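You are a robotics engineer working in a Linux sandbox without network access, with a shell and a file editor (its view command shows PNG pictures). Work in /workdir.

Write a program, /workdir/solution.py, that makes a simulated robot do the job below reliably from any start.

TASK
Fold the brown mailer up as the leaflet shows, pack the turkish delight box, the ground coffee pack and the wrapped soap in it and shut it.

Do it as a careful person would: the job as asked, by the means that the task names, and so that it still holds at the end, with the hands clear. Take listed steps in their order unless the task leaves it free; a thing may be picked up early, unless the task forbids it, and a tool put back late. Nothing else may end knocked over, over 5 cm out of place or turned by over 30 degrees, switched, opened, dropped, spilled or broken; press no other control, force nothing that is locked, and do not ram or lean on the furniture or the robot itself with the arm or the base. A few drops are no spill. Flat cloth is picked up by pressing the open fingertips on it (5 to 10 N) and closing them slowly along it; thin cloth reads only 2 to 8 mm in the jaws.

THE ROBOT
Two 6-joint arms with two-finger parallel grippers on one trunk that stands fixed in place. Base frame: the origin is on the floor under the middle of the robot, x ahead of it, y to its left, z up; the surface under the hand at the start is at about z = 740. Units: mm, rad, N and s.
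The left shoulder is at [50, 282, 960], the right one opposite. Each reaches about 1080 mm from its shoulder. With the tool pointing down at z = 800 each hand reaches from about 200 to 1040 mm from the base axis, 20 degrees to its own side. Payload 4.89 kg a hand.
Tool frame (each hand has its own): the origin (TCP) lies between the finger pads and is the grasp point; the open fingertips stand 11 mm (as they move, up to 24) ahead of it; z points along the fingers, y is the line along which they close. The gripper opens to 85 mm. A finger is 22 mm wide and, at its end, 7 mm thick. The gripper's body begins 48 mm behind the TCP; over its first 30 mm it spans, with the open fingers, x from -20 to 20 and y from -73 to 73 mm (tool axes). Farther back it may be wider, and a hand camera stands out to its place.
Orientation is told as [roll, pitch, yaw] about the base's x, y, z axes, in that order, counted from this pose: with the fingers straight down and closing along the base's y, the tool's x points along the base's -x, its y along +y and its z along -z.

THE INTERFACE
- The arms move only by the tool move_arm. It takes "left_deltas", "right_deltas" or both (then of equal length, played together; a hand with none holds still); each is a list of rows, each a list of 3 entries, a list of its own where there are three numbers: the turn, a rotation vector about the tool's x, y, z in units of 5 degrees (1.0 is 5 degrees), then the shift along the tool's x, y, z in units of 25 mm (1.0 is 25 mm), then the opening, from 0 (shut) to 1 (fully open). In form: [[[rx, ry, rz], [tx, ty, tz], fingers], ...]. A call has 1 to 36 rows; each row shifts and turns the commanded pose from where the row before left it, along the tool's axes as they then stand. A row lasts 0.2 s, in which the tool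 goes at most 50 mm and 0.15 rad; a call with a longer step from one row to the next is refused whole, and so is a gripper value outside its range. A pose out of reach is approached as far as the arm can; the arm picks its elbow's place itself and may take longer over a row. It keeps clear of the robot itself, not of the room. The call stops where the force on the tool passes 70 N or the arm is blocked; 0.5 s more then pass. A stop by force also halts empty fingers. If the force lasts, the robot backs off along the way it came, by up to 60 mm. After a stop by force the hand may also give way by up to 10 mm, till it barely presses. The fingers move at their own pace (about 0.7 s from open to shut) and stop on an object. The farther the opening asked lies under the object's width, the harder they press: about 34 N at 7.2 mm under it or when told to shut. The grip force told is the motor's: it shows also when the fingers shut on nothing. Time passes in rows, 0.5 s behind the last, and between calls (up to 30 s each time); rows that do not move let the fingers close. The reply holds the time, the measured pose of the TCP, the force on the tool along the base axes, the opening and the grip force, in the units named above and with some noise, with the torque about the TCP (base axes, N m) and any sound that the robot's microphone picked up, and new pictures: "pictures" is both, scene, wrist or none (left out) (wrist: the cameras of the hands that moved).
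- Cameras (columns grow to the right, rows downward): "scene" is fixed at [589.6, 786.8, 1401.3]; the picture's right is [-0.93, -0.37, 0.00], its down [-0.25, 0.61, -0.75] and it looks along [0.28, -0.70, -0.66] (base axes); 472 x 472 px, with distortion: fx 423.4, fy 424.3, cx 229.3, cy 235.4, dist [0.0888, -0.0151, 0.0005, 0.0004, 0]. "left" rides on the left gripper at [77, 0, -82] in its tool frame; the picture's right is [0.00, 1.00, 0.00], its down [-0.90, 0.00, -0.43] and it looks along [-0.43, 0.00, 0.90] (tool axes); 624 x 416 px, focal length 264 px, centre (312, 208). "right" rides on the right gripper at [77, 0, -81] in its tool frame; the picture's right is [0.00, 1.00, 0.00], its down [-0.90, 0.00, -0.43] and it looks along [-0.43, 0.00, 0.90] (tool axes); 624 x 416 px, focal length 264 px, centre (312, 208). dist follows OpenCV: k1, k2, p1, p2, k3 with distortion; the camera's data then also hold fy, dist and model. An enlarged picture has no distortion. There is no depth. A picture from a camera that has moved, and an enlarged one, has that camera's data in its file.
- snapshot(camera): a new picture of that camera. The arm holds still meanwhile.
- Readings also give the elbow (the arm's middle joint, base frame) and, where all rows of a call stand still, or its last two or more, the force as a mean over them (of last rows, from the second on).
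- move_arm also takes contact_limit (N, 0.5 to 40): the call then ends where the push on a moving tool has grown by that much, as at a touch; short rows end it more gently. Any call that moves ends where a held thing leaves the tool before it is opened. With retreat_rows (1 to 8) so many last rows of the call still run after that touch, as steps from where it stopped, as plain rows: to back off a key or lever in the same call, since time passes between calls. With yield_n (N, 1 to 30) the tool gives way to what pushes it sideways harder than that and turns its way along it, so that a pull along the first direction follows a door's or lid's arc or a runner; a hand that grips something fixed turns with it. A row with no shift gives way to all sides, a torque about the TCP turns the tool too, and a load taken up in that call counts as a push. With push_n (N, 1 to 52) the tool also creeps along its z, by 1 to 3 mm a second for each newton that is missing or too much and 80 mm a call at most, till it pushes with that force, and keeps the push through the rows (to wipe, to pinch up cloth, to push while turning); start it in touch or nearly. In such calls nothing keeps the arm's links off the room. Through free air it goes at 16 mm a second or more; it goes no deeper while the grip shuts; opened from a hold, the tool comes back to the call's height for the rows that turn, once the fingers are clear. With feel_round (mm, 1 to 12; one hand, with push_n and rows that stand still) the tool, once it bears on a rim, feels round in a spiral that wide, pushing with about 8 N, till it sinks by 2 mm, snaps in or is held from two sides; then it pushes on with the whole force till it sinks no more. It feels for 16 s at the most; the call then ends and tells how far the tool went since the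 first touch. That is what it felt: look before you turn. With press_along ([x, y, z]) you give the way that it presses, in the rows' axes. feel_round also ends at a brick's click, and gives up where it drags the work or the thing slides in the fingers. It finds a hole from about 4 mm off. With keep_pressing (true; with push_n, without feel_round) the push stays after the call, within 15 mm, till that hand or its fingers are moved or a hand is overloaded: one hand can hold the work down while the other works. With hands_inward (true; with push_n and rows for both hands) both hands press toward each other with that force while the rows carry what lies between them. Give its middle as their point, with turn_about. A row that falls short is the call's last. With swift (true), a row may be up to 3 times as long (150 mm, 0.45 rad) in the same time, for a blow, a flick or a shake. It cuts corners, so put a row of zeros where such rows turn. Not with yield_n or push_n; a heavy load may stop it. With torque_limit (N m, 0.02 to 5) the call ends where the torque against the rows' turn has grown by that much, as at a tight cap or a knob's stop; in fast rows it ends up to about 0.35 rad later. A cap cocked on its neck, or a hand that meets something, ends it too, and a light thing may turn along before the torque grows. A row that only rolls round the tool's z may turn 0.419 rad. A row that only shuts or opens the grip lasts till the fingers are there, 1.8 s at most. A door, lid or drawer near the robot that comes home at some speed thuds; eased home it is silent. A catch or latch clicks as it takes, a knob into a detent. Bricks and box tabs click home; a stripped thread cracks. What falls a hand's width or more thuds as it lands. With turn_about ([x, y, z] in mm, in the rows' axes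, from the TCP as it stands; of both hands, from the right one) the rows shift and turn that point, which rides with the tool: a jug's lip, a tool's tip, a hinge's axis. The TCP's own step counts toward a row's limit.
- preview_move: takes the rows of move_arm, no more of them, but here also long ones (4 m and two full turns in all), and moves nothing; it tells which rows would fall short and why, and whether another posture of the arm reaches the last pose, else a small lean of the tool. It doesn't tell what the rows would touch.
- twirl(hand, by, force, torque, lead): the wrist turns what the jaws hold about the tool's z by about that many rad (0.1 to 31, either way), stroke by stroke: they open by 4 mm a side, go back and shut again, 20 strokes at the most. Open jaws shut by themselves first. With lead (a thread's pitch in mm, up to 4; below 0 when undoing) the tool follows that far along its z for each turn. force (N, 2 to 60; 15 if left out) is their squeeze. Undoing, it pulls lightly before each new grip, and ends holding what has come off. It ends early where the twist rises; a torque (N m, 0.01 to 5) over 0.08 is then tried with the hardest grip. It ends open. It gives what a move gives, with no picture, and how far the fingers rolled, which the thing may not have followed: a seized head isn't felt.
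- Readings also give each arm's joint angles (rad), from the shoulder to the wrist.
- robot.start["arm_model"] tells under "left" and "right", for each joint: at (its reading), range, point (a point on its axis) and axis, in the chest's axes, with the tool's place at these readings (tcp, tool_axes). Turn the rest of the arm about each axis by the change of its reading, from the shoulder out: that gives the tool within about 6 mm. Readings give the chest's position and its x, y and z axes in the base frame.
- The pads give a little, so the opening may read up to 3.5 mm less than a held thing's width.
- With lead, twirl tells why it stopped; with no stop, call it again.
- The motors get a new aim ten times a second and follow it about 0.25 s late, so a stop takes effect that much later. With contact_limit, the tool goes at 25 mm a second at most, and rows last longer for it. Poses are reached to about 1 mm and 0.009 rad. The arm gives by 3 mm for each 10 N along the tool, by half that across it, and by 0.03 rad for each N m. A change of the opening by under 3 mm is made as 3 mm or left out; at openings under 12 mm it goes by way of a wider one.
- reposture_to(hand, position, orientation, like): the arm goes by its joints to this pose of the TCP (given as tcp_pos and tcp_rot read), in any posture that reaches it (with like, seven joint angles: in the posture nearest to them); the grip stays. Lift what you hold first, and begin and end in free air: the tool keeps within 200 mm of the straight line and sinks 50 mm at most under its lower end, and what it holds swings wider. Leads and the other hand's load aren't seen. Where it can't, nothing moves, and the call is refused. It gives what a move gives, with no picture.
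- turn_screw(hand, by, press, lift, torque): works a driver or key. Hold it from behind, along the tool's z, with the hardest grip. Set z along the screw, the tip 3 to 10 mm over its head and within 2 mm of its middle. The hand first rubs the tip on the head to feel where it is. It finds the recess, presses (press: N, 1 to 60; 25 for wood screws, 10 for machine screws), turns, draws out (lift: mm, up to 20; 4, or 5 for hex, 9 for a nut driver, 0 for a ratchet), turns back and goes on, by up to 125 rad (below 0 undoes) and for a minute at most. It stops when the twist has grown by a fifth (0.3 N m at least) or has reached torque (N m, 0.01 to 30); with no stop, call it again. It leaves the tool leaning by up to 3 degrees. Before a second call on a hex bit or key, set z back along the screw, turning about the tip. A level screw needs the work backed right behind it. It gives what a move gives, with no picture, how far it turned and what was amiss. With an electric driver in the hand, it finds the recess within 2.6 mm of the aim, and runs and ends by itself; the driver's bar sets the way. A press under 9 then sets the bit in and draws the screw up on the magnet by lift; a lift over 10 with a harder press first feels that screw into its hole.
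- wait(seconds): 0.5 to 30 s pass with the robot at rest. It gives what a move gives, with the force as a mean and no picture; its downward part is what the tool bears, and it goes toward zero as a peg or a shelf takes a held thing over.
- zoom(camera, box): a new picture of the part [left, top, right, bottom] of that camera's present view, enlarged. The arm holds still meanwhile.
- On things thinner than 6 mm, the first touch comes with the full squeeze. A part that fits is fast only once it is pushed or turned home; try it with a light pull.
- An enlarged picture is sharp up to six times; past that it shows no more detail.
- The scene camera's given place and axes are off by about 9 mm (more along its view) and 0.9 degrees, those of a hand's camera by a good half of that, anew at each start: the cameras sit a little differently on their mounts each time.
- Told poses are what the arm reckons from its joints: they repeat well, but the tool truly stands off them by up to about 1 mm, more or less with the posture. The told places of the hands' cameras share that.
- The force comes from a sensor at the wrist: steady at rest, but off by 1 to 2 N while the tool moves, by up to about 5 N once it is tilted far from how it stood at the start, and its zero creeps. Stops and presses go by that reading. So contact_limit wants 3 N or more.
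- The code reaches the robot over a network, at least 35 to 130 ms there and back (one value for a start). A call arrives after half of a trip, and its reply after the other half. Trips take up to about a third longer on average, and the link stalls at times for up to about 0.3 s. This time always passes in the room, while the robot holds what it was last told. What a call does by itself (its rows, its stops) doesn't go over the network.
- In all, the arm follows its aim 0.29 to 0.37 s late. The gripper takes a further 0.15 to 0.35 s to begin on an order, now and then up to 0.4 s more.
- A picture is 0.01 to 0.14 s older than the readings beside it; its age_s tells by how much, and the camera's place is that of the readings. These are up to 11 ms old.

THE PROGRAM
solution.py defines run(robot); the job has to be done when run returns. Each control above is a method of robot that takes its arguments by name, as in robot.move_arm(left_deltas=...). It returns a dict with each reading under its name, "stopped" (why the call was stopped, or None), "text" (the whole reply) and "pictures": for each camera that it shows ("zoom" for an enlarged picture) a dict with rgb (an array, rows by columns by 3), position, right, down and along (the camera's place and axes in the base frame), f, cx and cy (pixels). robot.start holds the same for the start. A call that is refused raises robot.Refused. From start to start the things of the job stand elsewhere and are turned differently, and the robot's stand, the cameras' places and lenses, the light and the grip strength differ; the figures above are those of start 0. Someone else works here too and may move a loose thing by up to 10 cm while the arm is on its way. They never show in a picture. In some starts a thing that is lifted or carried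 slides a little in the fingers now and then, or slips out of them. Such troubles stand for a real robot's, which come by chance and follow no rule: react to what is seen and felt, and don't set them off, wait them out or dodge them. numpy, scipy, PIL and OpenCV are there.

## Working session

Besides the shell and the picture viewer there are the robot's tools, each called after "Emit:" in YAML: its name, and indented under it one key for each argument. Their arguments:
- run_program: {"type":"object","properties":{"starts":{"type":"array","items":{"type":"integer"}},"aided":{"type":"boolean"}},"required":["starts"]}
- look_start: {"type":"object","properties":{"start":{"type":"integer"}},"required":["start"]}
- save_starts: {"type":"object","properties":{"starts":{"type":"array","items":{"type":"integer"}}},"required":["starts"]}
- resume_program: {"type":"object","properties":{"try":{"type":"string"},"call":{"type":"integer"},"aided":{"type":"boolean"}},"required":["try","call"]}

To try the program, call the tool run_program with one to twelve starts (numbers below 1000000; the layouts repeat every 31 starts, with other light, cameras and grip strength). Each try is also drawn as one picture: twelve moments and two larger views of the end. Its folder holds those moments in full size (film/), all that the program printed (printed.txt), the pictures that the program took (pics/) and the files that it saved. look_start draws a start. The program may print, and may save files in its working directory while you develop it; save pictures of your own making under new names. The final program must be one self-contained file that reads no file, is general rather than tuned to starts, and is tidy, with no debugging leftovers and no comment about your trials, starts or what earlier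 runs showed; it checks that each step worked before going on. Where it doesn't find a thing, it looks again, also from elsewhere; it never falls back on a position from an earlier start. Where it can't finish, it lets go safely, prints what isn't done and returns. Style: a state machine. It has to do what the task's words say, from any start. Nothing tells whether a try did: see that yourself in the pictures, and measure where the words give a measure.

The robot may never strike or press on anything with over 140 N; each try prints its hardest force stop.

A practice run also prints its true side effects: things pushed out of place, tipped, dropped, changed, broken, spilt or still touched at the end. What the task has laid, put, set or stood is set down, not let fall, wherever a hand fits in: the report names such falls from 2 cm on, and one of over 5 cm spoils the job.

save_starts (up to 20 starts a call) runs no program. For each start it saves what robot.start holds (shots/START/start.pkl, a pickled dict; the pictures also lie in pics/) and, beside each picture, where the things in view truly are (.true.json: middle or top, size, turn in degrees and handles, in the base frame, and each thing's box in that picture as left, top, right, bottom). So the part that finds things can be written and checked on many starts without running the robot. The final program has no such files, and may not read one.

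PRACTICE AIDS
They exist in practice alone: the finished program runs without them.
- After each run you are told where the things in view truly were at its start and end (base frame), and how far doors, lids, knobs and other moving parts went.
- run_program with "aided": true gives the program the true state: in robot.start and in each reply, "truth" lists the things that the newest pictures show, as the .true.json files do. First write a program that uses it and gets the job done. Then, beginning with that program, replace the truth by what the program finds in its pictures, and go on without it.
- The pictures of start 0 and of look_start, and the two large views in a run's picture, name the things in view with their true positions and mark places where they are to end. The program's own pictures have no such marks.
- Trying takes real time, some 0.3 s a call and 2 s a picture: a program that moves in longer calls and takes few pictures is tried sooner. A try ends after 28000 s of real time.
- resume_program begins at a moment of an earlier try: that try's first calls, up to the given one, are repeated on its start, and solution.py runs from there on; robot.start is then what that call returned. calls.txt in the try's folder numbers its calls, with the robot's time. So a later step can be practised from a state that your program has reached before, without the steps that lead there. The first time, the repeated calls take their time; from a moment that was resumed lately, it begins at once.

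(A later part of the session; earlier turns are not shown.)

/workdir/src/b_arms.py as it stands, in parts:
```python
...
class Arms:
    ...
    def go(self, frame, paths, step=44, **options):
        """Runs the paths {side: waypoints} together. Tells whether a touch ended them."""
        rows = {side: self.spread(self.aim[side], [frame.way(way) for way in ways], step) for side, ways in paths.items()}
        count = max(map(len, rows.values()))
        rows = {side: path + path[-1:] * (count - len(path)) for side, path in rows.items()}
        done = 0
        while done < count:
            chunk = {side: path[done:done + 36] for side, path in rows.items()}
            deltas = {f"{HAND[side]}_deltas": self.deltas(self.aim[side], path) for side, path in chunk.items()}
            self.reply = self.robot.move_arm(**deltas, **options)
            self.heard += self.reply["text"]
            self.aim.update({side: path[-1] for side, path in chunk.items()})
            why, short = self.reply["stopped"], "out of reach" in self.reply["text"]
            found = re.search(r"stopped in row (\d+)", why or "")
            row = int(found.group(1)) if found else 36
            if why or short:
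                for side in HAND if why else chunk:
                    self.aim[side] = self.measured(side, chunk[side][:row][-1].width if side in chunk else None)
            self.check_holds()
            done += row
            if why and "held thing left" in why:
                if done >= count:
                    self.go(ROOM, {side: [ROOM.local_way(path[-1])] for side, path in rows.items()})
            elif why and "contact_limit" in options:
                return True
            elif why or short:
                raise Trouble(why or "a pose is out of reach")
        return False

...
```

```bash
cd /workdir; cat dev/s.py; wc -l dev/rep.py; sed -n 1,140p dev/rep.py | cut -c1-220
```

```text
"""usage: s.py layout from|- state[=savename],... [key=value ...]"""
from harness import *
lay,frm,stages=sys.argv[1:4]; o=dict(film=0,views=((215,25),),half=330,off=(40,0,70),cols=6,noise=0,seed=0,skip=('arm0','arm1','arm2'),kw=dict(mu_c=0.3),t0=0,save=1,v=1)
for a in sys.argv[4:]: k,v=a.split('=',1); o[k]=eval(v)
ALL='survey raise_back stand_back stand_front fold_ears=earsL fold_ears=earsR roll_sides=sideR roll_sides=sideL pack=p1 pack=p2 pack=p3 crease_tuck shut'.split()
if stages=='all': stages=','.join(ALL[0 if frm=='-' else [a.split('=')[-1] for a in ALL].index(frm)+1:])
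G,r,j=make(lay,None if frm=='-' else frm,noise=o['noise'],seed=o['seed'],verbose=o['v'],**o['kw']); r.view={k:o[k] for k in('views','half','off','skip')}
r.film=[o['film'],r.d.time+o['t0']] if o['film'] else None
try:
    for st in stages.split(','):
        n,*args=st.split('=')[0].split(':'); out=getattr(j,n)(*[eval(a,G) for a in args]); print('==',st,f'{r.d.time:.0f}s',r.state(),out)
        if o['save']: j.save(st.split('=')[-1])
    j.goods()
except G['Trouble'] as e: print('TROUBLE',e,r.state())
finally:
    if o['film']: r.shot('end'); r.montage('/workdir/m.png',o['cols'])
251 dev/rep.py
"""Local stand-in for the simulated robot (my own approximate model), for designing moves."""
import numpy as np, mujoco, cv2, pickle
from scipy.spatial.transform import Rotation as Rot
from scipy.spatial import ConvexHull
R0=np.diag([-1.,1.,-1.]); H=('left','right'); rad=np.radians; deg=np.degrees
def V(*a): return np.array(a,float)
def rect(x0,x1,y0,y1): return [(x0,y0),(x1,y0),(x1,y1),(x0,y1)]
def panels():
    P={}
    base=[rect(-61.5,61.5,-89.35,89.35)]
    for s in (1,-1):
        base+=[rect(-61.5,61.5,93.85*s,98.2*s),rect(-61.5,-45,89.35*s,93.85*s),rect(-21,21,89.35*s,93.85*s),rect(45,61.5,89.35*s,93.85*s)]
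    P['base']=(None,(0,0),None,0,base)
    P['FW']=('base',(-61.5,0),(0,1,0),190,[rect(-124.3,-61.5,-95,95)])
    P['BW']=('base',(61.5,0),(0,-1,0),190,[rect(61.5,124.6,-95,95)])
    P['LID']=('BW',(124.6,0),(0,-1,0),175,[rect(124.6,243.5,-87.3,87.3)])
    P['TF']=('LID',(243.5,0),(0,-1,0),168,[rect(243.5,300,-72,72)]+[[(243.5,72*s),(243.5,84*s),(288,80*s),(297,76*s),(299,72*s)] for s in(1,-1)])
    ear=[(3,0),(3,53),(6,56),(42,56),(55,36),(61,0)]
    wing=[(126,87.3),(126,95),(128,103),(135,114),(150,127),(176,143),(216,143),(238,87.3)]
    for s,n in((1,'L'),(-1,'R')):
        ax=(s,0,0)
        P[n+'FE']=('FW',(0,95*s),ax,58,[[(-61.5-h,s*(95+d)) for h,d in ear]])
        P[n+'BE']=('BW',(0,95*s),ax,58,[[(61.5+h,s*(95+d)) for h,d in ear]])
        P[n+'OW']=('base',(0,98.2*s),ax,126,[rect(-63,63,98.2*s,161.4*s)])
        P[n+'WT']=(n+'OW',(0,161.4*s),ax,116,[rect(-58,58,161.4*s,168*s)])
        P[n+'IW']=(n+'WT',(0,168*s),ax,116,[rect(-58,58,168*s,229.3*s),rect(-43,-23,229.3*s,232*s),rect(23,43,229.3*s,232*s)])
        P[n+'LW']=('LID',(0,87.3*s),ax,112,[[(x,y*s) for x,y in wing[:5]+[(176,143),(176,87.3)]],rect(176,216,87.3*s,143*s),[(216,87.3*s),(216,143*s),(238,87.3*s)]])
    return P
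PAN=panels()
def ahead(w): return 11+np.sqrt(57.5**2-(37-(85-w)/2)**2)-44
def f(v): return ' '.join('%.6g'%x for x in np.ravel(v))
def arm_points(h,p,R):
    "shoulder, elbow, wrist points of the UR arm, and the share of its reach in use"
    s=1 if h=='left' else -1; B=V(60,420*s,960); W=p-242*R[:,2]; d=(W-B)[:2]; r=np.linalg.norm(d)
    a=np.arctan2(d[1],d[0])+s*np.arcsin(min(1,134/r)); u=V(np.cos(a),np.sin(a),0); n=V(-u[1],u[0],0)
    a5=np.cross(R[:,2],n); sing=np.linalg.norm(a5); a5/=sing
    P5=W-100*a5; P4=P5+s*127*n; q=V((P4-B)@u,P4[2]-B[2]); D=np.linalg.norm(q)
    c=np.clip((425**2+D*D-391**2)/(2*425*D),-1,1); e=np.arctan2(q[1],q[0])+np.arccos(c)
    E=B+425*(u*np.cos(e)+V(0,0,1)*np.sin(e))-7*s*n
    x6=a5; roll=np.arctan2(np.cross(-x6,R[:,0])@R[:,2],-x6@R[:,0])
    return dict(B=B,E=E,P4=P4,P5=P5,W=W,reach=D/815,roll=deg(roll),sing=sing,n=n*s,a5=a5)
def arm_caps(h,p,R):
    A=arm_points(h,p,R); z=R[:,2]
    return A,[(A['B']-138*A['n'],A['E']-131*A['n'],56),(A['E'],A['E']-131*A['n'],58),(A['E'],A['P4'],42),(A['P4']-20*0*A['n'],A['P5'],42),(A['P5']-22*A['a5'],A['W'],42),(A['W']-22*z,A['W']+90*z,41)]
def segdist(a,b,c,d):
    t=np.linspace(0,1,25)[:,None]; P=a+(b-a)*t; u=d-c; s=np.clip((P-c)@u/(u@u),0,1)[:,None]
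    return np.linalg.norm(P-(c+u*s),axis=1).min()
def build(edge,tray,goods,mu_f,dt,mu_c=0.45):
    assets=[]; 
    def prism(name,pts3): assets.append(f'<mesh name="{name}" vertex="{f(np.array(pts3)/1000)}"/>'); return name
    def body(n):
        par,hp,ax,L,polys=PAN[n]; o=V(*hp); po=V(*PAN[par][1]) if par else o
        x=f'<body name="{n}" pos="{f(np.r_[o-po,0]/1000)}">'
        x+='<freejoint name="box"/>' if par is None else f'<joint name="{n}" axis="{f(ax)}" armature="{2e-7*L}" damping="{2.5e-5*L}" frictionloss="{0.06e-3*L}" solreffriction="0.002 1" solimpfriction="0.995 0.999 0.001"/
        for i,pl in enumerate(polys):
            q=np.array(pl,float)-o
            if len(q)==4: x+=f'<geom class="card" name="{n}_{i}" type="box" pos="{f(np.r_[q.mean(0),0]/1000)}" size="{f(np.r_[np.ptp(q,axis=0)/2,1.5]/1000)}"/>'
            else: x+=f'<geom class="card" name="{n}_{i}" type="mesh" mesh="{prism(n+str(i),[(a,b,z) for a,b in q for z in(-1.5,1.5)])}"/>'
        return x+''.join(body(k) for k in PAN if PAN[k][0]==n)+'</body>'
    hands=eq=act=mocap=''
    for k,h in enumerate(H):
        ct=f'contype="{2<<k}" conaffinity="{1|(4>>k)}"'
        x=f'<body name="{h}" gravcomp="1"><inertial pos="0 0 0" mass="2" diaginertia="0.02 0.02 0.02"/>'
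        for i,a in enumerate(np.eye(3)): x+=f'<joint name="{h}{i}" type="slide" axis="{f(a)}" stiffness="{3300 if i==2 else 6000}" damping="200"/>'
        x+=f'<joint name="{h}r" type="ball" stiffness="33" damping="1.6"/>'
        G=lambda nm,rest:f'<geom class="hand" {ct} name="{h}.{nm}" {rest}/>'
        x+=G('palm','type="box" pos="0 0 -0.076" size="0.030 0.0375 0.012"')+G('body','type="cylinder" pos="0 0 -0.113" size="0.0385 0.035"')
        x+=G('cam','type="box" pos="0.086 0 -0.093" size="0.014 0.014 0.016"')+G('stalk','type="box" pos="0.058 0 -0.106" size="0.024 0.009 0.005"')+G('pack','type="box" pos="-0.045 0 -0.1025" size="0.011 0.02 0.0225"')
        for s,n in((1,'a'),(-1,'b')):
            for l,hx,ht,hl in(('link',19.5,5,33),('coup',11,5,27),('drv',17,7,21)): x+=G(l+n,f'type="box" size="{f(V(hx,ht,hl)/1000)}" pos="0 0 -0.06"')
            x+=f'<body name="{h}{n}" gravcomp="1"><inertial pos="0 0 0" mass="0.15" diaginertia="1e-5 1e-5 1e-5"/><joint name="{h}{n}y" type="slide" axis="0 {s} 0" damping="40" range="0 0.0427" solreflimit="0.003 1"/><jo
            pad=[(a,s*b,z) for b in(0,7) for a,z in((-11,-37.5),(11,-37.5),(-11,-3),(11,-3),(-8,0),(8,0))]
            x+=G('pad'+n,f'type="box" pos="0 {s*0.0035} -0.01875" size="0.011 0.0035 0.01875"')
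            x+=G('carrier'+n,f'type="mesh" mesh="{prism(h+n+"c",[(a,s*b,z) for a in(-7.5,7.5) for b,z in((7,-6),(11,-7),(13.5,-32),(7,-32))])}"')
            x+=G('foll'+n,f'type="mesh" mesh="{prism(h+n+"f",[(a,s*b,z) for a in(-13.5,13.5) for b,z in((7,-31),(14,-31),(31,-47),(27,-57),(2,-49),(2,-38))])}"')+'</body>'
            q=np.linspace(0,42.7,30); c=np.polyfit(q/1000,ahead(2*q)/1000,4)[::-1]
            eq+=f'<joint joint1="{h}{n}z" joint2="{h}{n}y" polycoef="{f(c)}" solref="0.003 1" solimp="0.99 0.999 0.001"/>'
        eq+=f'<joint joint1="{h}ay" joint2="{h}by" solref="0.003 1" solimp="0.99 0.999 0.001"/>'
        act+=f'<position name="{h}" joint="{h}ay" kp="18900" forcerange="-68 68"/>'
        hands+=x+'</body>'
        for i,(L,r) in enumerate(((425,56),(131,58),(391,42),(127,42),(122,42),(112,41))):
            mocap+=f'<body name="{h}arm{i}" mocap="true"><geom name="{h}.arm{i}" type="capsule" size="{r/1000} {L/2000}" contype="8" conaffinity="16" rgba="0.6 0.7 0.8 1"/></body>'
    things=''
    for n,(c,yaw,size,col) in goods.items():
        things+=f'<body name="{n}" pos="{f(V(*c)/1000)}" euler="0 0 {yaw}"><freejoint name="{n}"/><geom name="{n}" type="box" size="{f(V(*size)/2000)}" mass="{dict(delight=0.08,coffee=0.025,soap=0.05)[n]}" friction="0.6"
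    tr=f'<body pos="{f(V(*tray,740)/1000)}"><geom name="tray" type="box" pos="0 0 0.002" size="0.125 0.13 0.002" rgba="0.9 0.9 0.8 1"/>'
    for i,(a,b) in enumerate(((1,0),(-1,0),(0,1),(0,-1))): tr+=f'<geom name="trayrim{i}" type="box" pos="{0.122*a} {0.127*b} 0.007" size="{0.003 if a else 0.125} {0.003 if b else 0.13} 0.007" rgba="0.9 0.9 0.8 1"/>'
    box=body('base')
    return f'''<mujoco><option timestep="{dt}" integrator="implicitfast" cone="elliptic" impratio="5" noslip_iterations="0"><flag midphase="disable"/></option>
<default><geom solref="0.003 1" solimp="0.98 0.998 0.001" friction="0.45"/><default class="card"><geom friction="{mu_c}" density="170" conaffinity="17" contype="17" rgba="0.8 0.62 0.38 1"/></default><default class="hand"
<asset>{"".join(assets)}</asset><worldbody><geom name="table" type="box" pos="{edge/1000+0.35} 0.1 0.72" size="0.35 0.65 0.02" rgba="0.75 0.8 0.7 1"/>{tr}</body>{box}{hands}{mocap}{things}</worldbody>
<equality>{eq}</equality><actuator>{act}</actuator></mujoco>'''
GOODS={'delight':((710,-120,755),-90,(85,52,22),(0.95,0.6,0.7)),'coffee':((775,-215,754),-90,(70,45,20),(0.35,0.2,0.15)),'soap':((835,-115,754),-90,(60,42,20),(0.5,0.8,0.5))}
class Refused(Exception): pass
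class Robot:
    Refused=Refused
    def __init__(s,c=(773,206),th=9,edge=575,tray=(770,-165),goods=GOODS,mu_f=0.6,dt=0.001,angles=None,spring=0.44,seed=0,bias=0.0,mu_c=0.45):
        s.m=m=mujoco.MjModel.from_xml_string(build(edge,tray,goods,mu_f,dt,mu_c)); s.d=d=mujoco.MjData(m); s.edge=edge; s.spring=spring; s.goods=list(goods)
        s.names=[n for n in PAN if n!='base']; s.jid=np.array([m.joint(n).id for n in s.names]); s.qa=m.jnt_qposadr[s.jid]
        s.ty=np.array([0.81e-3*PAN[n][3] for n in s.names]); s.spring=spring*np.array([1.13 if n[1:] in('FE','BE') else 0.92 if n in('FW','BW') else 1 for n in s.names]); s.rest=np.zeros(len(s.names)); s.mx=np.zeros(len(
        s.box=m.joint('box').qposadr[0]; d.qpos[s.box:s.box+7]=[c[0]/1000,c[1]/1000,0.7415,np.cos(rad(th)/2),0,0,np.sin(rad(th)/2)]
        for n,(a,mx) in (angles or {}).items(): i=s.names.index(n); d.qpos[s.qa[i]]=rad(a); s.rest[i]=a; s.mx[i]=mx
        s.cmd={'left':(V(649,240,975),R0.copy()),'right':(V(623,-182,995),R0.copy())}; s.g={h:85. for h in H}; s.gc=dict(s.g)
        rng=np.random.default_rng(seed); s.bias={h:rng.normal(0,1,3)*bias for h in H}
        s.ha={h:m.joint(h+'0').qposadr[0] for h in H}; s.fa={h:m.joint(h+'ay').qposadr[0] for h in H}
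        s.lk={h:[[m.geom(f'{h}.{l}{n}').id for l in('link','coup','drv')] for n in 'ab'] for h in H}
        for h in H:
            for g in np.ravel(s.lk[h]): m.geom_sameframe[g]=0
            s.aim(h,*s.cmd[h]); a=s.ha[h]; d.qpos[a:a+7]=m.qpos_spring[a:a+7]
            for n in 'ab': a=m.joint(h+n+'y').qposadr[0]; d.qpos[a:a+2]=(0.0425,0.011)
        s.lastw={h:-1 for h in H}; s.n=int(round(0.01/dt)); s.frames=[]; s.film=None; s.notes={}; s.press={h:0. for h in H}; s.calls=0
        s.arms(); s.run(0.1); s.start=s.reply()
    def aim(s,h,p,R):
        a=s.ha[h]; s.m.qpos_spring[a:a+3]=(p+s.bias[h])/1000; q=np.zeros(4); mujoco.mju_mat2Quat(q,np.ascontiguousarray(R).ravel()); s.m.qpos_spring[a+3:a+7]=q
    def pose(s,h):
        a=s.ha[h]; R=np.zeros(9); mujoco.mju_quat2Mat(R,s.d.qpos[a+3:a+7].copy()); return s.d.qpos[a:a+3]*1000-s.bias[h],R.reshape(3,3)
    def width(s,h): return s.d.qpos[s.fa[h]]*2000
    def force(s,h):
        F=np.zeros(3); c6=np.zeros(6); m,d=s.m,s.d; root=m.body(h).id
        for i in range(d.ncon):
            c=d.contact[i]; a,b=m.body_rootid[m.geom_bodyid[c.geom]]==root
            if a!=b: mujoco.mj_contactForce(m,d,i,c6); F+=(1 if b else -1)*c.frame.reshape(3,3).T@c6[:3]
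        return F
    def links(s,h):
        w=s.width(h)
        if abs(w-s.lastw[h])<0.2: return
        s.lastw[h]=w; w=np.clip(w,0,85.4); t=ahead(w); A=V(13.2,-77.5); B=V(w/2+7.5,t-44.5); C=V(w/2+25.5,t-51); D=V(30.6,-83.5)
        v=C-D; L=np.linalg.norm(v); e=np.arctan2(v[1],v[0])-np.arccos(np.clip((31.7**2+L*L-47.6**2)/(2*31.7*L),-1,1)); E=D+31.7*V(np.cos(e),np.sin(e))
        for sg,ids in zip((1,-1),s.lk[h]):
            for g,(a,b) in zip(ids,((A,B),(E,C),(D,E))):
                mid=(a+b)/2000; u=b-a; an=-np.arctan2(sg*u[0],u[1]); s.m.geom_pos[g]=(0,sg*mid[0],mid[1]); s.m.geom_quat[g]=(np.cos(an/2),np.sin(an/2),0,0)
    def note(s,k,v):
        if v>s.notes.get(k,-1e9): s.notes[k]=v
    def arms(s):
        C={}
        for h in H:
            p,R=s.pose(h); A,caps=arm_caps(h,p,R); C[h]=caps[2:]+[(p-140*R[:,2],p-60*R[:,2],40)]
            if A['reach']>0.985: s.note(h+' REACH',A['reach'])
            if abs(A['roll'])>168: s.note(h+' ROLL',abs(A['roll']))
            if A['sing']<0.3: s.note(h+' SINGULAR',1-A['sing'])
```

```bash
cd /workdir; for r in 021_start*; do :; done; for r in runs/021_start*; do echo "=== $r"; awk '/^#[0-9]+ t[0-9]+ (lock_side|seat_side)/{p=1} /^(==|#[0-9]+ t[0-9]+ (look|park|let_go|curl|pinch))/{p=0} p' $r/log.txt | sed 's/  */ /g; s/\[ /[/g; s/; the commanded.*//; s/stopped in row/row/; s/the force on the tool changed by as much as was asked/CONTACT/' | awk '/^#/{printf "\n%s",$0;next}{printf " |%s",$0}' | sed 's/ e\[[^]]*\]//; s/ ([0-9,.-]*) t/ t/; s/ [LR][BF]E=[0-9]*//g' | cut -c1-200; echo; done
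```

```text
=== runs/021_start1

=== runs/021_start10

=== runs/021_start15

=== runs/021_start2

#185 t252 lock_side r:[0.1 -86.4 26.7] F[0.3 -5.5 1.5] w30.8 | t0 BW=84 FW=90 RIW=74 ROW=90 RWT=83
#187 t255 lock_side r:[-0.5 -90.8 26.5] F[0.1 -1.7 1.6] w19.9 | t0 BW=84 FW=90 RIW=91 ROW=90 RWT=75
#189 t257 lock_side r:[-0.5 -95.7 26.8] F[-0. -0.7 -0.4] w10.1 | t0 BW=84 FW=90 RIW=110 ROW=90 RWT=70
#191 t259 lock_side r:[-1. -95.9 26.9] F[0.9 -1. -0.3] w9.8 | t0 BW=84 FW=90 RIW=110 ROW=90 RWT=71
#193 t261 lock_side r:[-16.1 -97. 84.7] F[0.9 0.3 0. ] w30.0 | t0 FW=90 RIW=109 ROW=90 RWT=69
#195 t264 seat_side r:[10.4 -92.4 70.3] F[-2.5 0.8 20.9] w0.0 | t0 FW=90 RIW=74 ROW=38 RWT=49 | TEXT row 3 (right hand): the held thing left the tool
#198 t267 seat_side r:[-29.2 -184.2 138.4] F[-0.3 -0.6 0.1] w0.0 | t0 BW=85 FW=90 RIW=63 ROW=40 RWT=43
#230 t306 lock_side r:[0.9 -83.5 34.5] F[2.4 1.6 14.2] w41.7 | t0 BW=85 FW=90 RIW=72 ROW=59 RWT=46
#232 t308 lock_side r:[0.6 -89.4 33.3] F[0. -0.8 13.2] w41.3 | t0 BW=85 FW=90 RIW=73 ROW=51 RWT=47
#234 t309 lock_side r:[0.3 -94.3 31.7] F[-0.4 -0.3 9.4] w41.0 | t0 BW=86 FW=90 RIW=73 ROW=45 RWT=48
#236 t320 lock_side r:[0.5 -95.4 31. ] F[-1.1 -1.9 8.8] w35.1 | t0 BW=88 FW=90 RIW=68 ROW=40 RWT=55 | TEXT row 4 (right hand): the held thing left the tool
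#239 t333 lock_side r:[-15.6 -96.7 83.2] F[0.4 -0.1 -0.9] w30.8 | t0 FW=90 RIW=60 ROW=41 RWT=41
#240 t333 lock_side r:[-15.6 -96.7 83.2] F[0.4 -0.1 -0.9] w30.8 | t0 FW=90 RIW=60 ROW=41 RWT=41 |TROUBLE Trouble('the right inner wall does not lie against the outer one')
#242 t336 back_off r:[-36.5 -130. 230.4] F[0.1 0.5 -0.7] w43.3 | t0 BW=87 FW=90
#244 t338 back_off l:[-60. 112.1 167.7] F[-0.3 -0.3 0.7] w14.8 | t0 FW=90 RIW=60 RWT=41

=== runs/021_start20

#187 t245 lock_side r:[-1. -86.3 27.5] F[-0.6 -3.1 2.8] w31.6 | t0 BW=84 FW=90 RIW=66 ROW=90 RWT=89
#189 t247 lock_side r:[-1.2 -89.8 27.3] F[-1.3 -0.5 2.5] w20.4 | t0 BW=84 FW=90 RIW=82 ROW=90 RWT=83
#191 t249 lock_side r:[-1.7 -94.9 28.1] F[0.2 2.3 3.1] w12.5 | t0 BW=84 FW=90 RIW=106 ROW=90 RWT=70
#193 t255 lock_side r:[-1.5 -95.6 28.2] F[-1.3 1.7 4.5] w9.7 | t0 BW=84 FW=90 RIW=109 ROW=90 RWT=71
#195 t258 lock_side r:[-16.5 -97.1 84.4] F[-0.6 -0.5 0.1] w30.4 | t0 BW=84 FW=90 RIW=107 ROW=90 RWT=72 | TEXT heard: click, click
#197 t262 seat_side r:[9.8 -93.1 68.7] F[-3.8 -1. 19.9] w0.0 | t0 FW=90 RIW=98 ROW=90 RWT=81
#199 t263 seat_side r:[-30.3 -184.5 139.3] F[-0.7 -0.2 -0.3] w0.0 | t0 BW=88 FW=90 RIW=98 RWT=81
#228 t298 lock_side l:[-0. 86.2 26.6] F[1.8 6.5 -0.6] w32.1 | t0 BW=88 FW=90 LIW=55 LOW=90 LWT=99 RIW=98 ROW=90 RWT=81
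#230 t300 lock_side l:[0.1 90. 26.9] F[-0.9 1.1 2.7] w22.0 | t0 BW=88 FW=90 LIW=74 LOW=90 LWT=88 RIW=98 ROW=90 RWT=81
#232 t301 lock_side l:[-0.5 94.7 28.3] F[0.3 -0.5 4.6] w14.8 | t0 BW=88 FW=90 LIW=99 LOW=89 LWT=74 RIW=98 ROW=90 RWT=81
#234 t303 lock_side l:[-0.4 96.1 28. ] F[-1.1 0.9 4.3] w9.7 | t0 BW=88 FW=90 LIW=110 LOW=90 LWT=70 RIW=98 ROW=90 RWT=81
#236 t306 lock_side l:[-15.5 97.6 83.3] F[-0.3 0.6 -1. ] w30.4 | t0 FW=90 LIW=102 LOW=90 LWT=77 RIW=98 ROW=90 RWT=81 | TEXT heard: click, click
#238 t309 seat_side l:[10.3 93.6 67.3] F[-6.4 0.8 24.3] w0.0 | t0 FW=90 LIW=86 LOW=90 LWT=95 RIW=98 ROW=90 RWT=81
#240 t311 seat_side l:[-30.4 184.3 138.7] F[-0.6 0.4 0. ] w0.0 | t0 BW=89 FW=90 LOW=90 LWT=94 RIW=98 ROW=90 RWT=81

=== runs/021_start3

#178 t239 lock_side r:[0.1 -85.4 27.1] F[0.3 -4. 1.9] w31.7 | t0 BW=85 FW=90 RIW=64 ROW=90 RWT=91
#180 t240 lock_side r:[-0.8 -88.8 27. ] F[0.4 2.1 1.7] w22.1 | t0 BW=85 FW=90 RIW=76 ROW=90 RWT=88
#182 t243 lock_side r:[-1.3 -94.8 28.1] F[-1.3 3.1 4.5] w10.4 | t0 BW=85 FW=90 RIW=109 ROW=90 RWT=70
#184 t244 lock_side r:[-1.4 -95. 28.3] F[-0.1 8.1 1. ] w9.9 | t0 BW=85 FW=90 RIW=110 ROW=90 RWT=70
#186 t247 lock_side r:[-16.4 -97.1 83.7] F[0.2 0.2 -0.2] w30.4 | t0 FW=90 RIW=107 ROW=90 RWT=72 | TEXT heard: click, click
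#188 t250 seat_side r:[10. -92.8 68.4] F[-1.7 -0.1 19.1] w0.0 | t0 FW=90 RIW=98 ROW=90 RWT=81
#190 t253 seat_side r:[-29.4 -183.6 139.4] F[-0.2 0.6 -0.2] w0.0 | t0 BW=88 FW=90 RWT=81
#219 t292 lock_side l:[1.1 84.1 27.1] F[0.7 1.9 0.6] w31.7 | t0 BW=88 FW=90 LIW=55 LOW=90 LWT=99 RIW=98 ROW=90 RWT=81
#221 t294 lock_side l:[1.1 87.6 27.4] F[0.6 -2.6 5. ] w22.7 | t0 BW=88 FW=90 LIW=71 LOW=90 LWT=92 RIW=98 ROW=90 RWT=81
#223 t295 lock_side l:[1. 91.8 28.8] F[-0.9 -5.5 5.7] w14.4 | t0 BW=88 FW=90 LIW=100 LOW=89 LWT=73 RIW=98 ROW=90 RWT=81
#225 t298 lock_side l:[0.8 93.7 28.8] F[-0.8 -3.2 7.1] w9.1 | t0 BW=88 FW=90 LIW=109 LOW=90 LWT=71 RIW=98 ROW=90 RWT=81
#227 t301 lock_side l:[-15.1 95.7 83.4] F[0.2 -0.6 -0.3] w30.1 | t0 FW=90 LIW=103 LOW=90 LWT=76 RIW=98 ROW=90 RWT=81 | TEXT heard: click, click
#229 t304 seat_side l:[11.2 92.3 67.8] F[-4.9 -1.9 23.6] w0.0 | t0 FW=90 LIW=90 LOW=90 LWT=90 RIW=98 ROW=90 RWT=81
#231 t306 seat_side l:[-29.2 183.1 139.4] F[0.1 -0.5 0. ] w0.0 | t0 BW=89 FW=90 LIW=89 LWT=90 RIW=98 ROW=90 RWT=81

=== runs/021_start4

#186 t229 lock_side r:[-1. -87.1 26.6] F[1.1 -3.1 0.4] w31.7 | t0 BW=82 FW=90 RIW=86 ROW=90 RWT=70
#188 t231 lock_side r:[-0.8 -91.1 26.9] F[-0.8 -1.6 2.4] w19.2 | t0 BW=82 FW=90 RIW=99 ROW=90 RWT=69
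#190 t232 lock_side r:[-1.2 -96. 25.8] F[-1.3 1.6 0.5] w9.9 | t0 BW=83 FW=90 RIW=110 ROW=90 RWT=69
#192 t234 lock_side r:[-1.4 -96.1 26. ] F[0.2 2.5 0. ] w9.6 | t0 BW=83 FW=90 RIW=110 ROW=90 RWT=70
#194 t236 lock_side r:[-16.8 -97.9 83.9] F[0.1 -0.2 0.2] w29.4 | t0 FW=90 RIW=64 ROW=57 RWT=39
#196 t239 seat_side r:[9.5 -92.3 69.4] F[-3.4 1.3 24.6] w0.0 | t0 FW=90 RIW=76 ROW=52 RWT=42
#198 t240 seat_side r:[-30.6 -184.8 139.4] F[0.5 0. 0.3] w0.0 | t0 BW=84 FW=90 RIW=60 ROW=50 RWT=38

=== runs/021_start6
```

```bash
cd /workdir; for r in runs/021_start4 runs/021_start3; do echo "=== $r"; awk '/^== stand_back/{p=1} /^== roll_sides/{exit} p' $r/log.txt | grep -v 'SEE\| park \| look ' | sed 's/  */ /g; s/\[ /[/g; s/; the commanded.*//; s/stopped in row/row/; s/the force on the tool changed by as much as was asked/CONTACT/' | awk '/^[#=]/{printf "\n%s",$0;next}{printf " |%s",$0}' | sed 's/ e\[[^]]*\]//g; s/ ([0-9,.-]*) t/ t/' | cut -c1-170; echo; done
```

```text
=== runs/021_start4

== stand_back at call 67 t0
#69 t85 push_back_wall l:[187.6 124.7 30. ] F[2.1 1.2 -0.4] w0.0 | t0 BW=27
#71 t89 push_back_wall l:[31.2 4.6 39.5] F[2. -0. 5.1] w0.0 | t0 BW=136
#73 t93 flatten l:[25.7 4.5 26.2] F[2.1 1.5 34.3] w0.0 | t0 BW=151 LBE=-32 RBE=-32
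#75 t96 flatten l:[22.1 4.5 16.5] F[-3.8 2.2 23.6] w0.0 | t0 BW=162 LBE=-76 RBE=-76
#77 t98 flatten l:[30.8 4.8 37.6] F[1.5 0.6 0.2] w0.0 | t0 BW=138 LBE=-36 RBE=-36
#79 t101 push_back_wall l:[73.9 207. 120.9] F[1.6 0.6 0.3] w0.0 | t0 BW=93 LBE=-36
== stand_front at call 84 t0
#86 t110 hold_side_down l:[8.5 185.4 7.1] F[0.4 0.7 -0.3] w70.4 | t0 BW=91 LBE=-36
#88 t112 press l:[9.2 185. 5.1] F[-2.7 -5. 31.4] w73.3 | t0 BW=91 LBE=-36
#90 t114 press l:[9.1 185. 4.9] F[-2.2 -1.5 33. ] w73.3 | t0 BW=91 LBE=-36
#92 t119 bend_front_wall r:[-79.5 -15.8 30.9] F[1.5 0.8 -0.9] w3.2 | t0 BW=90 FW=56 LBE=-36
#94 t122 bend_front_wall r:[-104.6 -47.2 68.3] F[-0.7 0.5 -0.1] w30.1 | t0 FW=48 LBE=-36
#96 t126 push_front_wall r:[-25.4 -14.6 43.4] F[-4.1 1.2 1.2] w0.0 | t0 BW=90 FW=135 LBE=-36
#98 t129 flatten r:[-14.6 -14.3 29.7] F[-8.9 -4.4 29.7] w0.0 | t0 BW=90 FW=152 LBE=-36 LFE=-37 RBE=-36 RFE=-37
#100 t133 flatten r:[-11. -14.5 21.1] F[1.4 -1.4 21.1] w0.0 | t0 BW=90 FW=162 LBE=-36 LFE=-76 RBE=-36 RFE=-76
#102 t134 flatten r:[-25.6 -15.1 41.5] F[-2. 0.3 0.2] w0.0 | t0 BW=90 FW=136 LBE=-36 LFE=-38 RFE=-38
#104 t137 push_front_wall r:[-85.2 -29. 101.1] F[-0.7 0.2 -0.2] w0.0 | t0 FW=92 LBE=-36 LFE=-38 RFE=-38 | TEXT row 3 (left hand): the held thing left the tool
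#107 t138 unpress l:[7.2 184.7 43.2] F[0.4 1. -0.5] w70.7 | t0 FW=92 LBE=-36 LFE=-38 RFE=-38
== fold_ears at call 113 t146
#117 t152 pinch r:[-62.7 -64.3 66.8] F[-0.5 0.1 0.5] w49.6 | t0 BW=90 FW=92 LFE=-38 RBE=-36 RFE=-38
#119 t154 pinch r:[-62.8 -42.6 26.7] F[-0.4 -0.3 0.4] w49.6 | t0 BW=90 FW=92 LFE=-38 RBE=-36 RFE=-38
#121 t157 pinch r:[-61.7 -42.9 27.4] F[-0.5 -0.2 -0.2] w2.9 | t0 BW=90 FW=90 LFE=-38 RBE=-36 RFE=-38
#126 t160 slide r:[-64.1 -43.6 27.4] F[-0.4 0.4 0.2] w2.9 | t0 BW=88 FW=90 RBE=-36 RFE=-38
#129 t163 push_ear l:[-132.4 128.5 27.2] F[1. 1.1 -0.5] w0.0 | t0 BW=87 FW=90 LFE=-38 RBE=-36 RFE=-38
#131 t166 push_ear l:[-39.5 62.5 28.5] F[1.4 0.5 -1. ] w0.0 | t0 BW=86 FW=90 LBE=-36 LFE=164 RFE=-38
#133 t168 push_ear l:[-42.4 114.2 171.5] F[-0.3 0.4 -0.4] w0.0 | t0 BW=86 FW=90 LFE=85 RBE=-36 RFE=-38
#136 t171 push_ear l:[131.6 128.9 19.6] F[2.3 1.2 -0.6] w0.0 | t0 BW=85 FW=90 LBE=-36 RBE=-36 RFE=-38
#138 t175 push_ear l:[37.7 56.9 20.3] F[1.2 1.7 -1.1] w0.0 | t0 BW=81 FW=90 LBE=159 LFE=85 RFE=-38
#140 t177 push_ear l:[-16. 185.6 107.2] F[1.7 1. -1.2] w0.0 | t0 BW=81 FW=90 LBE=83 LFE=85 RFE=-38
== fold_ears at call 144 t0
#145 t182 let_go r:[-61.8 -153.7 137.1] F[-0.6 0.4 -0.2] w36.5 | t0 FW=90 LFE=85 RBE=-36 RFE=-38
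#151 t190 pinch l:[-62.5 62.6 66.9] F[0.5 1. -0.7] w50.6 | t0 BW=81 FW=90 LBE=83 LFE=85 RFE=-38
#153 t192 pinch l:[-63.1 40.6 27.1] F[1. 0.5 -0.2] w49.9 | t0 BW=81 FW=90 LBE=83 LFE=85 RFE=-38
#155 t195 pinch l:[-62.2 41.2 26.9] F[1.7 1.2 0.2] w2.9 | t0 BW=81 FW=90 LBE=83 LFE=85 RFE=-38
#161 t200 push_ear r:[-133.1 -129.7 28. ] F[-1.1 0.4 0.3] w0.0 | t0 BW=81 FW=90 LBE=83 LFE=85 RFE=-38
#163 t204 push_ear r:[-39.4 -63.3 28.3] F[1. -0.8 -0.1] w0.0 | t0 BW=82 FW=90 LBE=83 LFE=85 RBE=-35 RFE=162
#165 t206 push_ear r:[-42.7 -114.4 171.1] F[-0.1 0.5 -0.6] w0.0 | t0 BW=82 FW=90 LBE=83 LFE=85 RFE=84
#168 t209 push_ear r:[131.3 -131.6 20.3] F[-1.4 -0.1 -0.3] w0.0 | t0 BW=82 FW=90 LBE=83 LFE=85 RBE=-35
#170 t213 push_ear r:[38. -59.3 20.3] F[-2. 0.2 -0.4] w0.0 | t0 BW=79 FW=90 LBE=83 LFE=85 RBE=157 RFE=84
#172 t214 push_ear r:[-17.1 -186. 107.6] F[-1. 0.8 -0.4] w0.0 | t0 BW=79 FW=90 LBE=83 LFE=85 RFE=84

=== runs/021_start3

== stand_back at call 60 t0
#62 t82 push_back_wall l:[188.2 124.1 29.7] F[1.9 -1.7 -1.7] w0.0 | t0 BW=28
#64 t87 push_back_wall l:[32. 5.7 39.7] F[1.1 0.4 4.2] w0.0 | t0 BW=137 LBE=-3 RBE=-3
#66 t91 flatten l:[26.3 5.2 26.5] F[1.6 1.2 33.1] w0.0 | t0 BW=151 LBE=-34 RBE=-34
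#68 t94 flatten l:[23.6 5.2 16.4] F[-3.7 1.6 22.1] w0.0 | t0 BW=162 LBE=-77 RBE=-77
#70 t96 flatten l:[30.5 5. 37.2] F[1.2 -0.3 -0.7] w0.0 | t0 BW=140 LBE=-38 RBE=-38
#72 t100 push_back_wall l:[74. 207.5 120.1] F[1.6 -0.7 -2.3] w0.0 | t0 BW=94 LBE=-38
== stand_front at call 77 t0
#79 t110 hold_side_down l:[8.7 185.1 7.5] F[0.3 0.2 -0.1] w70.4 | t0 BW=93 LBE=-37
#81 t112 press l:[10.1 184.6 4.8] F[-4.2 -6.6 33.5] w73.6 | t0 BW=93 LBE=-37
#83 t114 press l:[9.1 184.6 4.9] F[-1.6 -2.6 31.9] w73.3 | t0 BW=93 LBE=-37
#85 t119 bend_front_wall r:[-82.3 -16.7 32.3] F[0.6 1. -0.8] w3.2 | t0 BW=93 FW=56 LBE=-37
#87 t122 bend_front_wall r:[-106.6 -48.2 69.2] F[-0.4 0.2 -1.6] w30.1 | t0 FW=48 LBE=-37
#89 t126 push_front_wall r:[-26.9 -14.2 42.2] F[-4.1 0.4 0.7] w0.0 | t0 BW=93 FW=134 LBE=-37
#91 t130 flatten r:[-16.5 -13.8 29.4] F[-9.2 -3.6 26.7] w0.0 | t0 BW=93 FW=151 LBE=-37 LFE=-33 RFE=-33
#93 t134 flatten r:[-12.9 -13.7 20.6] F[1.6 0.7 18.4] w0.0 | t0 BW=93 FW=162 LBE=-37 LFE=-75 RBE=-37 RFE=-75
#95 t135 flatten r:[-27.2 -15.3 40.7] F[-1.4 0.7 -0.6] w0.0 | t0 BW=93 FW=134 LBE=-37 LFE=-36 RFE=-36
#97 t138 push_front_wall r:[-86.6 -28.3 100.7] F[0.1 -0.7 -1.5] w0.0 | t0 FW=92 LBE=-37 LFE=-36 RFE=-36 | TEXT row 4 (left hand): the held thing left the tool
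#100 t140 unpress l:[6.5 184.2 42.9] F[0. -0.6 -0.9] w70.7 | t0 FW=92 LBE=-37 LFE=-36 RFE=-36
#101 t140 unpress l:[6.5 184.2 42.9] F[0. -0.6 -0.9] w70.7 | t0 FW=92 LBE=-37 LFE=-36 RFE=-36
== fold_ears at call 107 t149
#111 t155 pinch r:[-62.6 -63.5 67.6] F[-0.2 0.4 -0.5] w49.9 | t0 BW=93 FW=92 LFE=-36 RBE=-37 RFE=-36
#113 t157 pinch r:[-62. -42.1 27. ] F[-0.2 0.5 -0.5] w49.9 | t0 BW=93 FW=92 LFE=-36 RBE=-37 RFE=-36
#115 t160 pinch r:[-62.4 -42.5 27.3] F[0.1 0.5 -0.9] w2.9 | t0 BW=92 FW=90 LFE=-36 RBE=-37 RFE=-36
#121 t166 push_ear l:[-131.5 128. 28.4] F[0.8 -1.2 0. ] w0.0 | t0 BW=89 FW=90 LFE=-36 RBE=-37 RFE=-36
#123 t170 push_ear l:[-38.3 62.6 28.3] F[0.9 0.2 -1. ] w0.0 | t0 BW=88 FW=90 LBE=-37 LFE=164 RFE=-36
#125 t171 push_ear l:[-40.5 113.2 171.3] F[0.5 -0.5 -0.6] w0.0 | t0 BW=88 FW=90 LFE=86 RBE=-37 RFE=-36
#128 t175 push_ear l:[132.2 129.7 19.4] F[1.5 -0.6 -2.2] w0.0 | t0 BW=87 FW=90 LBE=-37 LFE=86 RFE=-36
#130 t179 push_ear l:[38.6 57.2 20.3] F[1. -1.1 -1.8] w0.0 | t0 BW=82 FW=90 LBE=158 LFE=86 RFE=-36
#132 t181 push_ear l:[-15.4 184.8 107.4] F[0.8 -0.8 -1.6] w0.0 | t0 BW=82 FW=90 LBE=83 LFE=86 RFE=-36
== fold_ears at call 136 t0
#137 t187 let_go r:[-61. -150.8 136.7] F[-0.3 1.1 -1. ] w36.0 | t0 FW=90 LFE=86 RBE=-37 RFE=-36
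#143 t195 pinch l:[-61.3 62.4 67.1] F[0.8 -0.5 -0.8] w49.9 | t0 BW=82 FW=90 LBE=83 LFE=86 RFE=-36
#145 t198 pinch l:[-61.5 41.3 27.6] F[0.5 -0.1 -0.8] w49.9 | t0 BW=82 FW=90 LBE=83 LFE=86 RFE=-36
#147 t201 pinch l:[-61.3 41. 28. ] F[0.7 -1.8 1.8] w2.9 | t0 BW=82 FW=90 LBE=83 LFE=86 RFE=-36
#153 t207 push_ear r:[-132.6 -129.1 29. ] F[-0.5 0.4 0. ] w0.0 | t0 BW=82 FW=90 LBE=83 LFE=86 RFE=-36
#155 t211 push_ear r:[-39.1 -62.9 29. ] F[0.7 0.1 -0.8] w0.0 | t0 BW=82 FW=90 LBE=83 LFE=86 RBE=-37 RFE=168
#157 t213 push_ear r:[-42. -115. 171.8] F[-0.1 0.8 -0.3] w0.0 | t0 BW=82 FW=90 LBE=83 LFE=86 RFE=89
#160 t216 push_ear r:[130.7 -130. 20.5] F[-0.3 0.3 -1.1] w0.0 | t0 BW=82 FW=90 LBE=83 LFE=86 RBE=-37
#162 t220 push_ear r:[37.4 -58.2 20.5] F[-0.8 -0.4 -1.2] w0.0 | t0 BW=83 FW=90 LBE=83 LFE=86 RBE=155 RFE=89
#164 t222 push_ear r:[-16.5 -185.5 107.8] F[-0. 0.6 -1.6] w0.0 | t0 BW=81 FW=90 LBE=83 LFE=86 RFE=88
```

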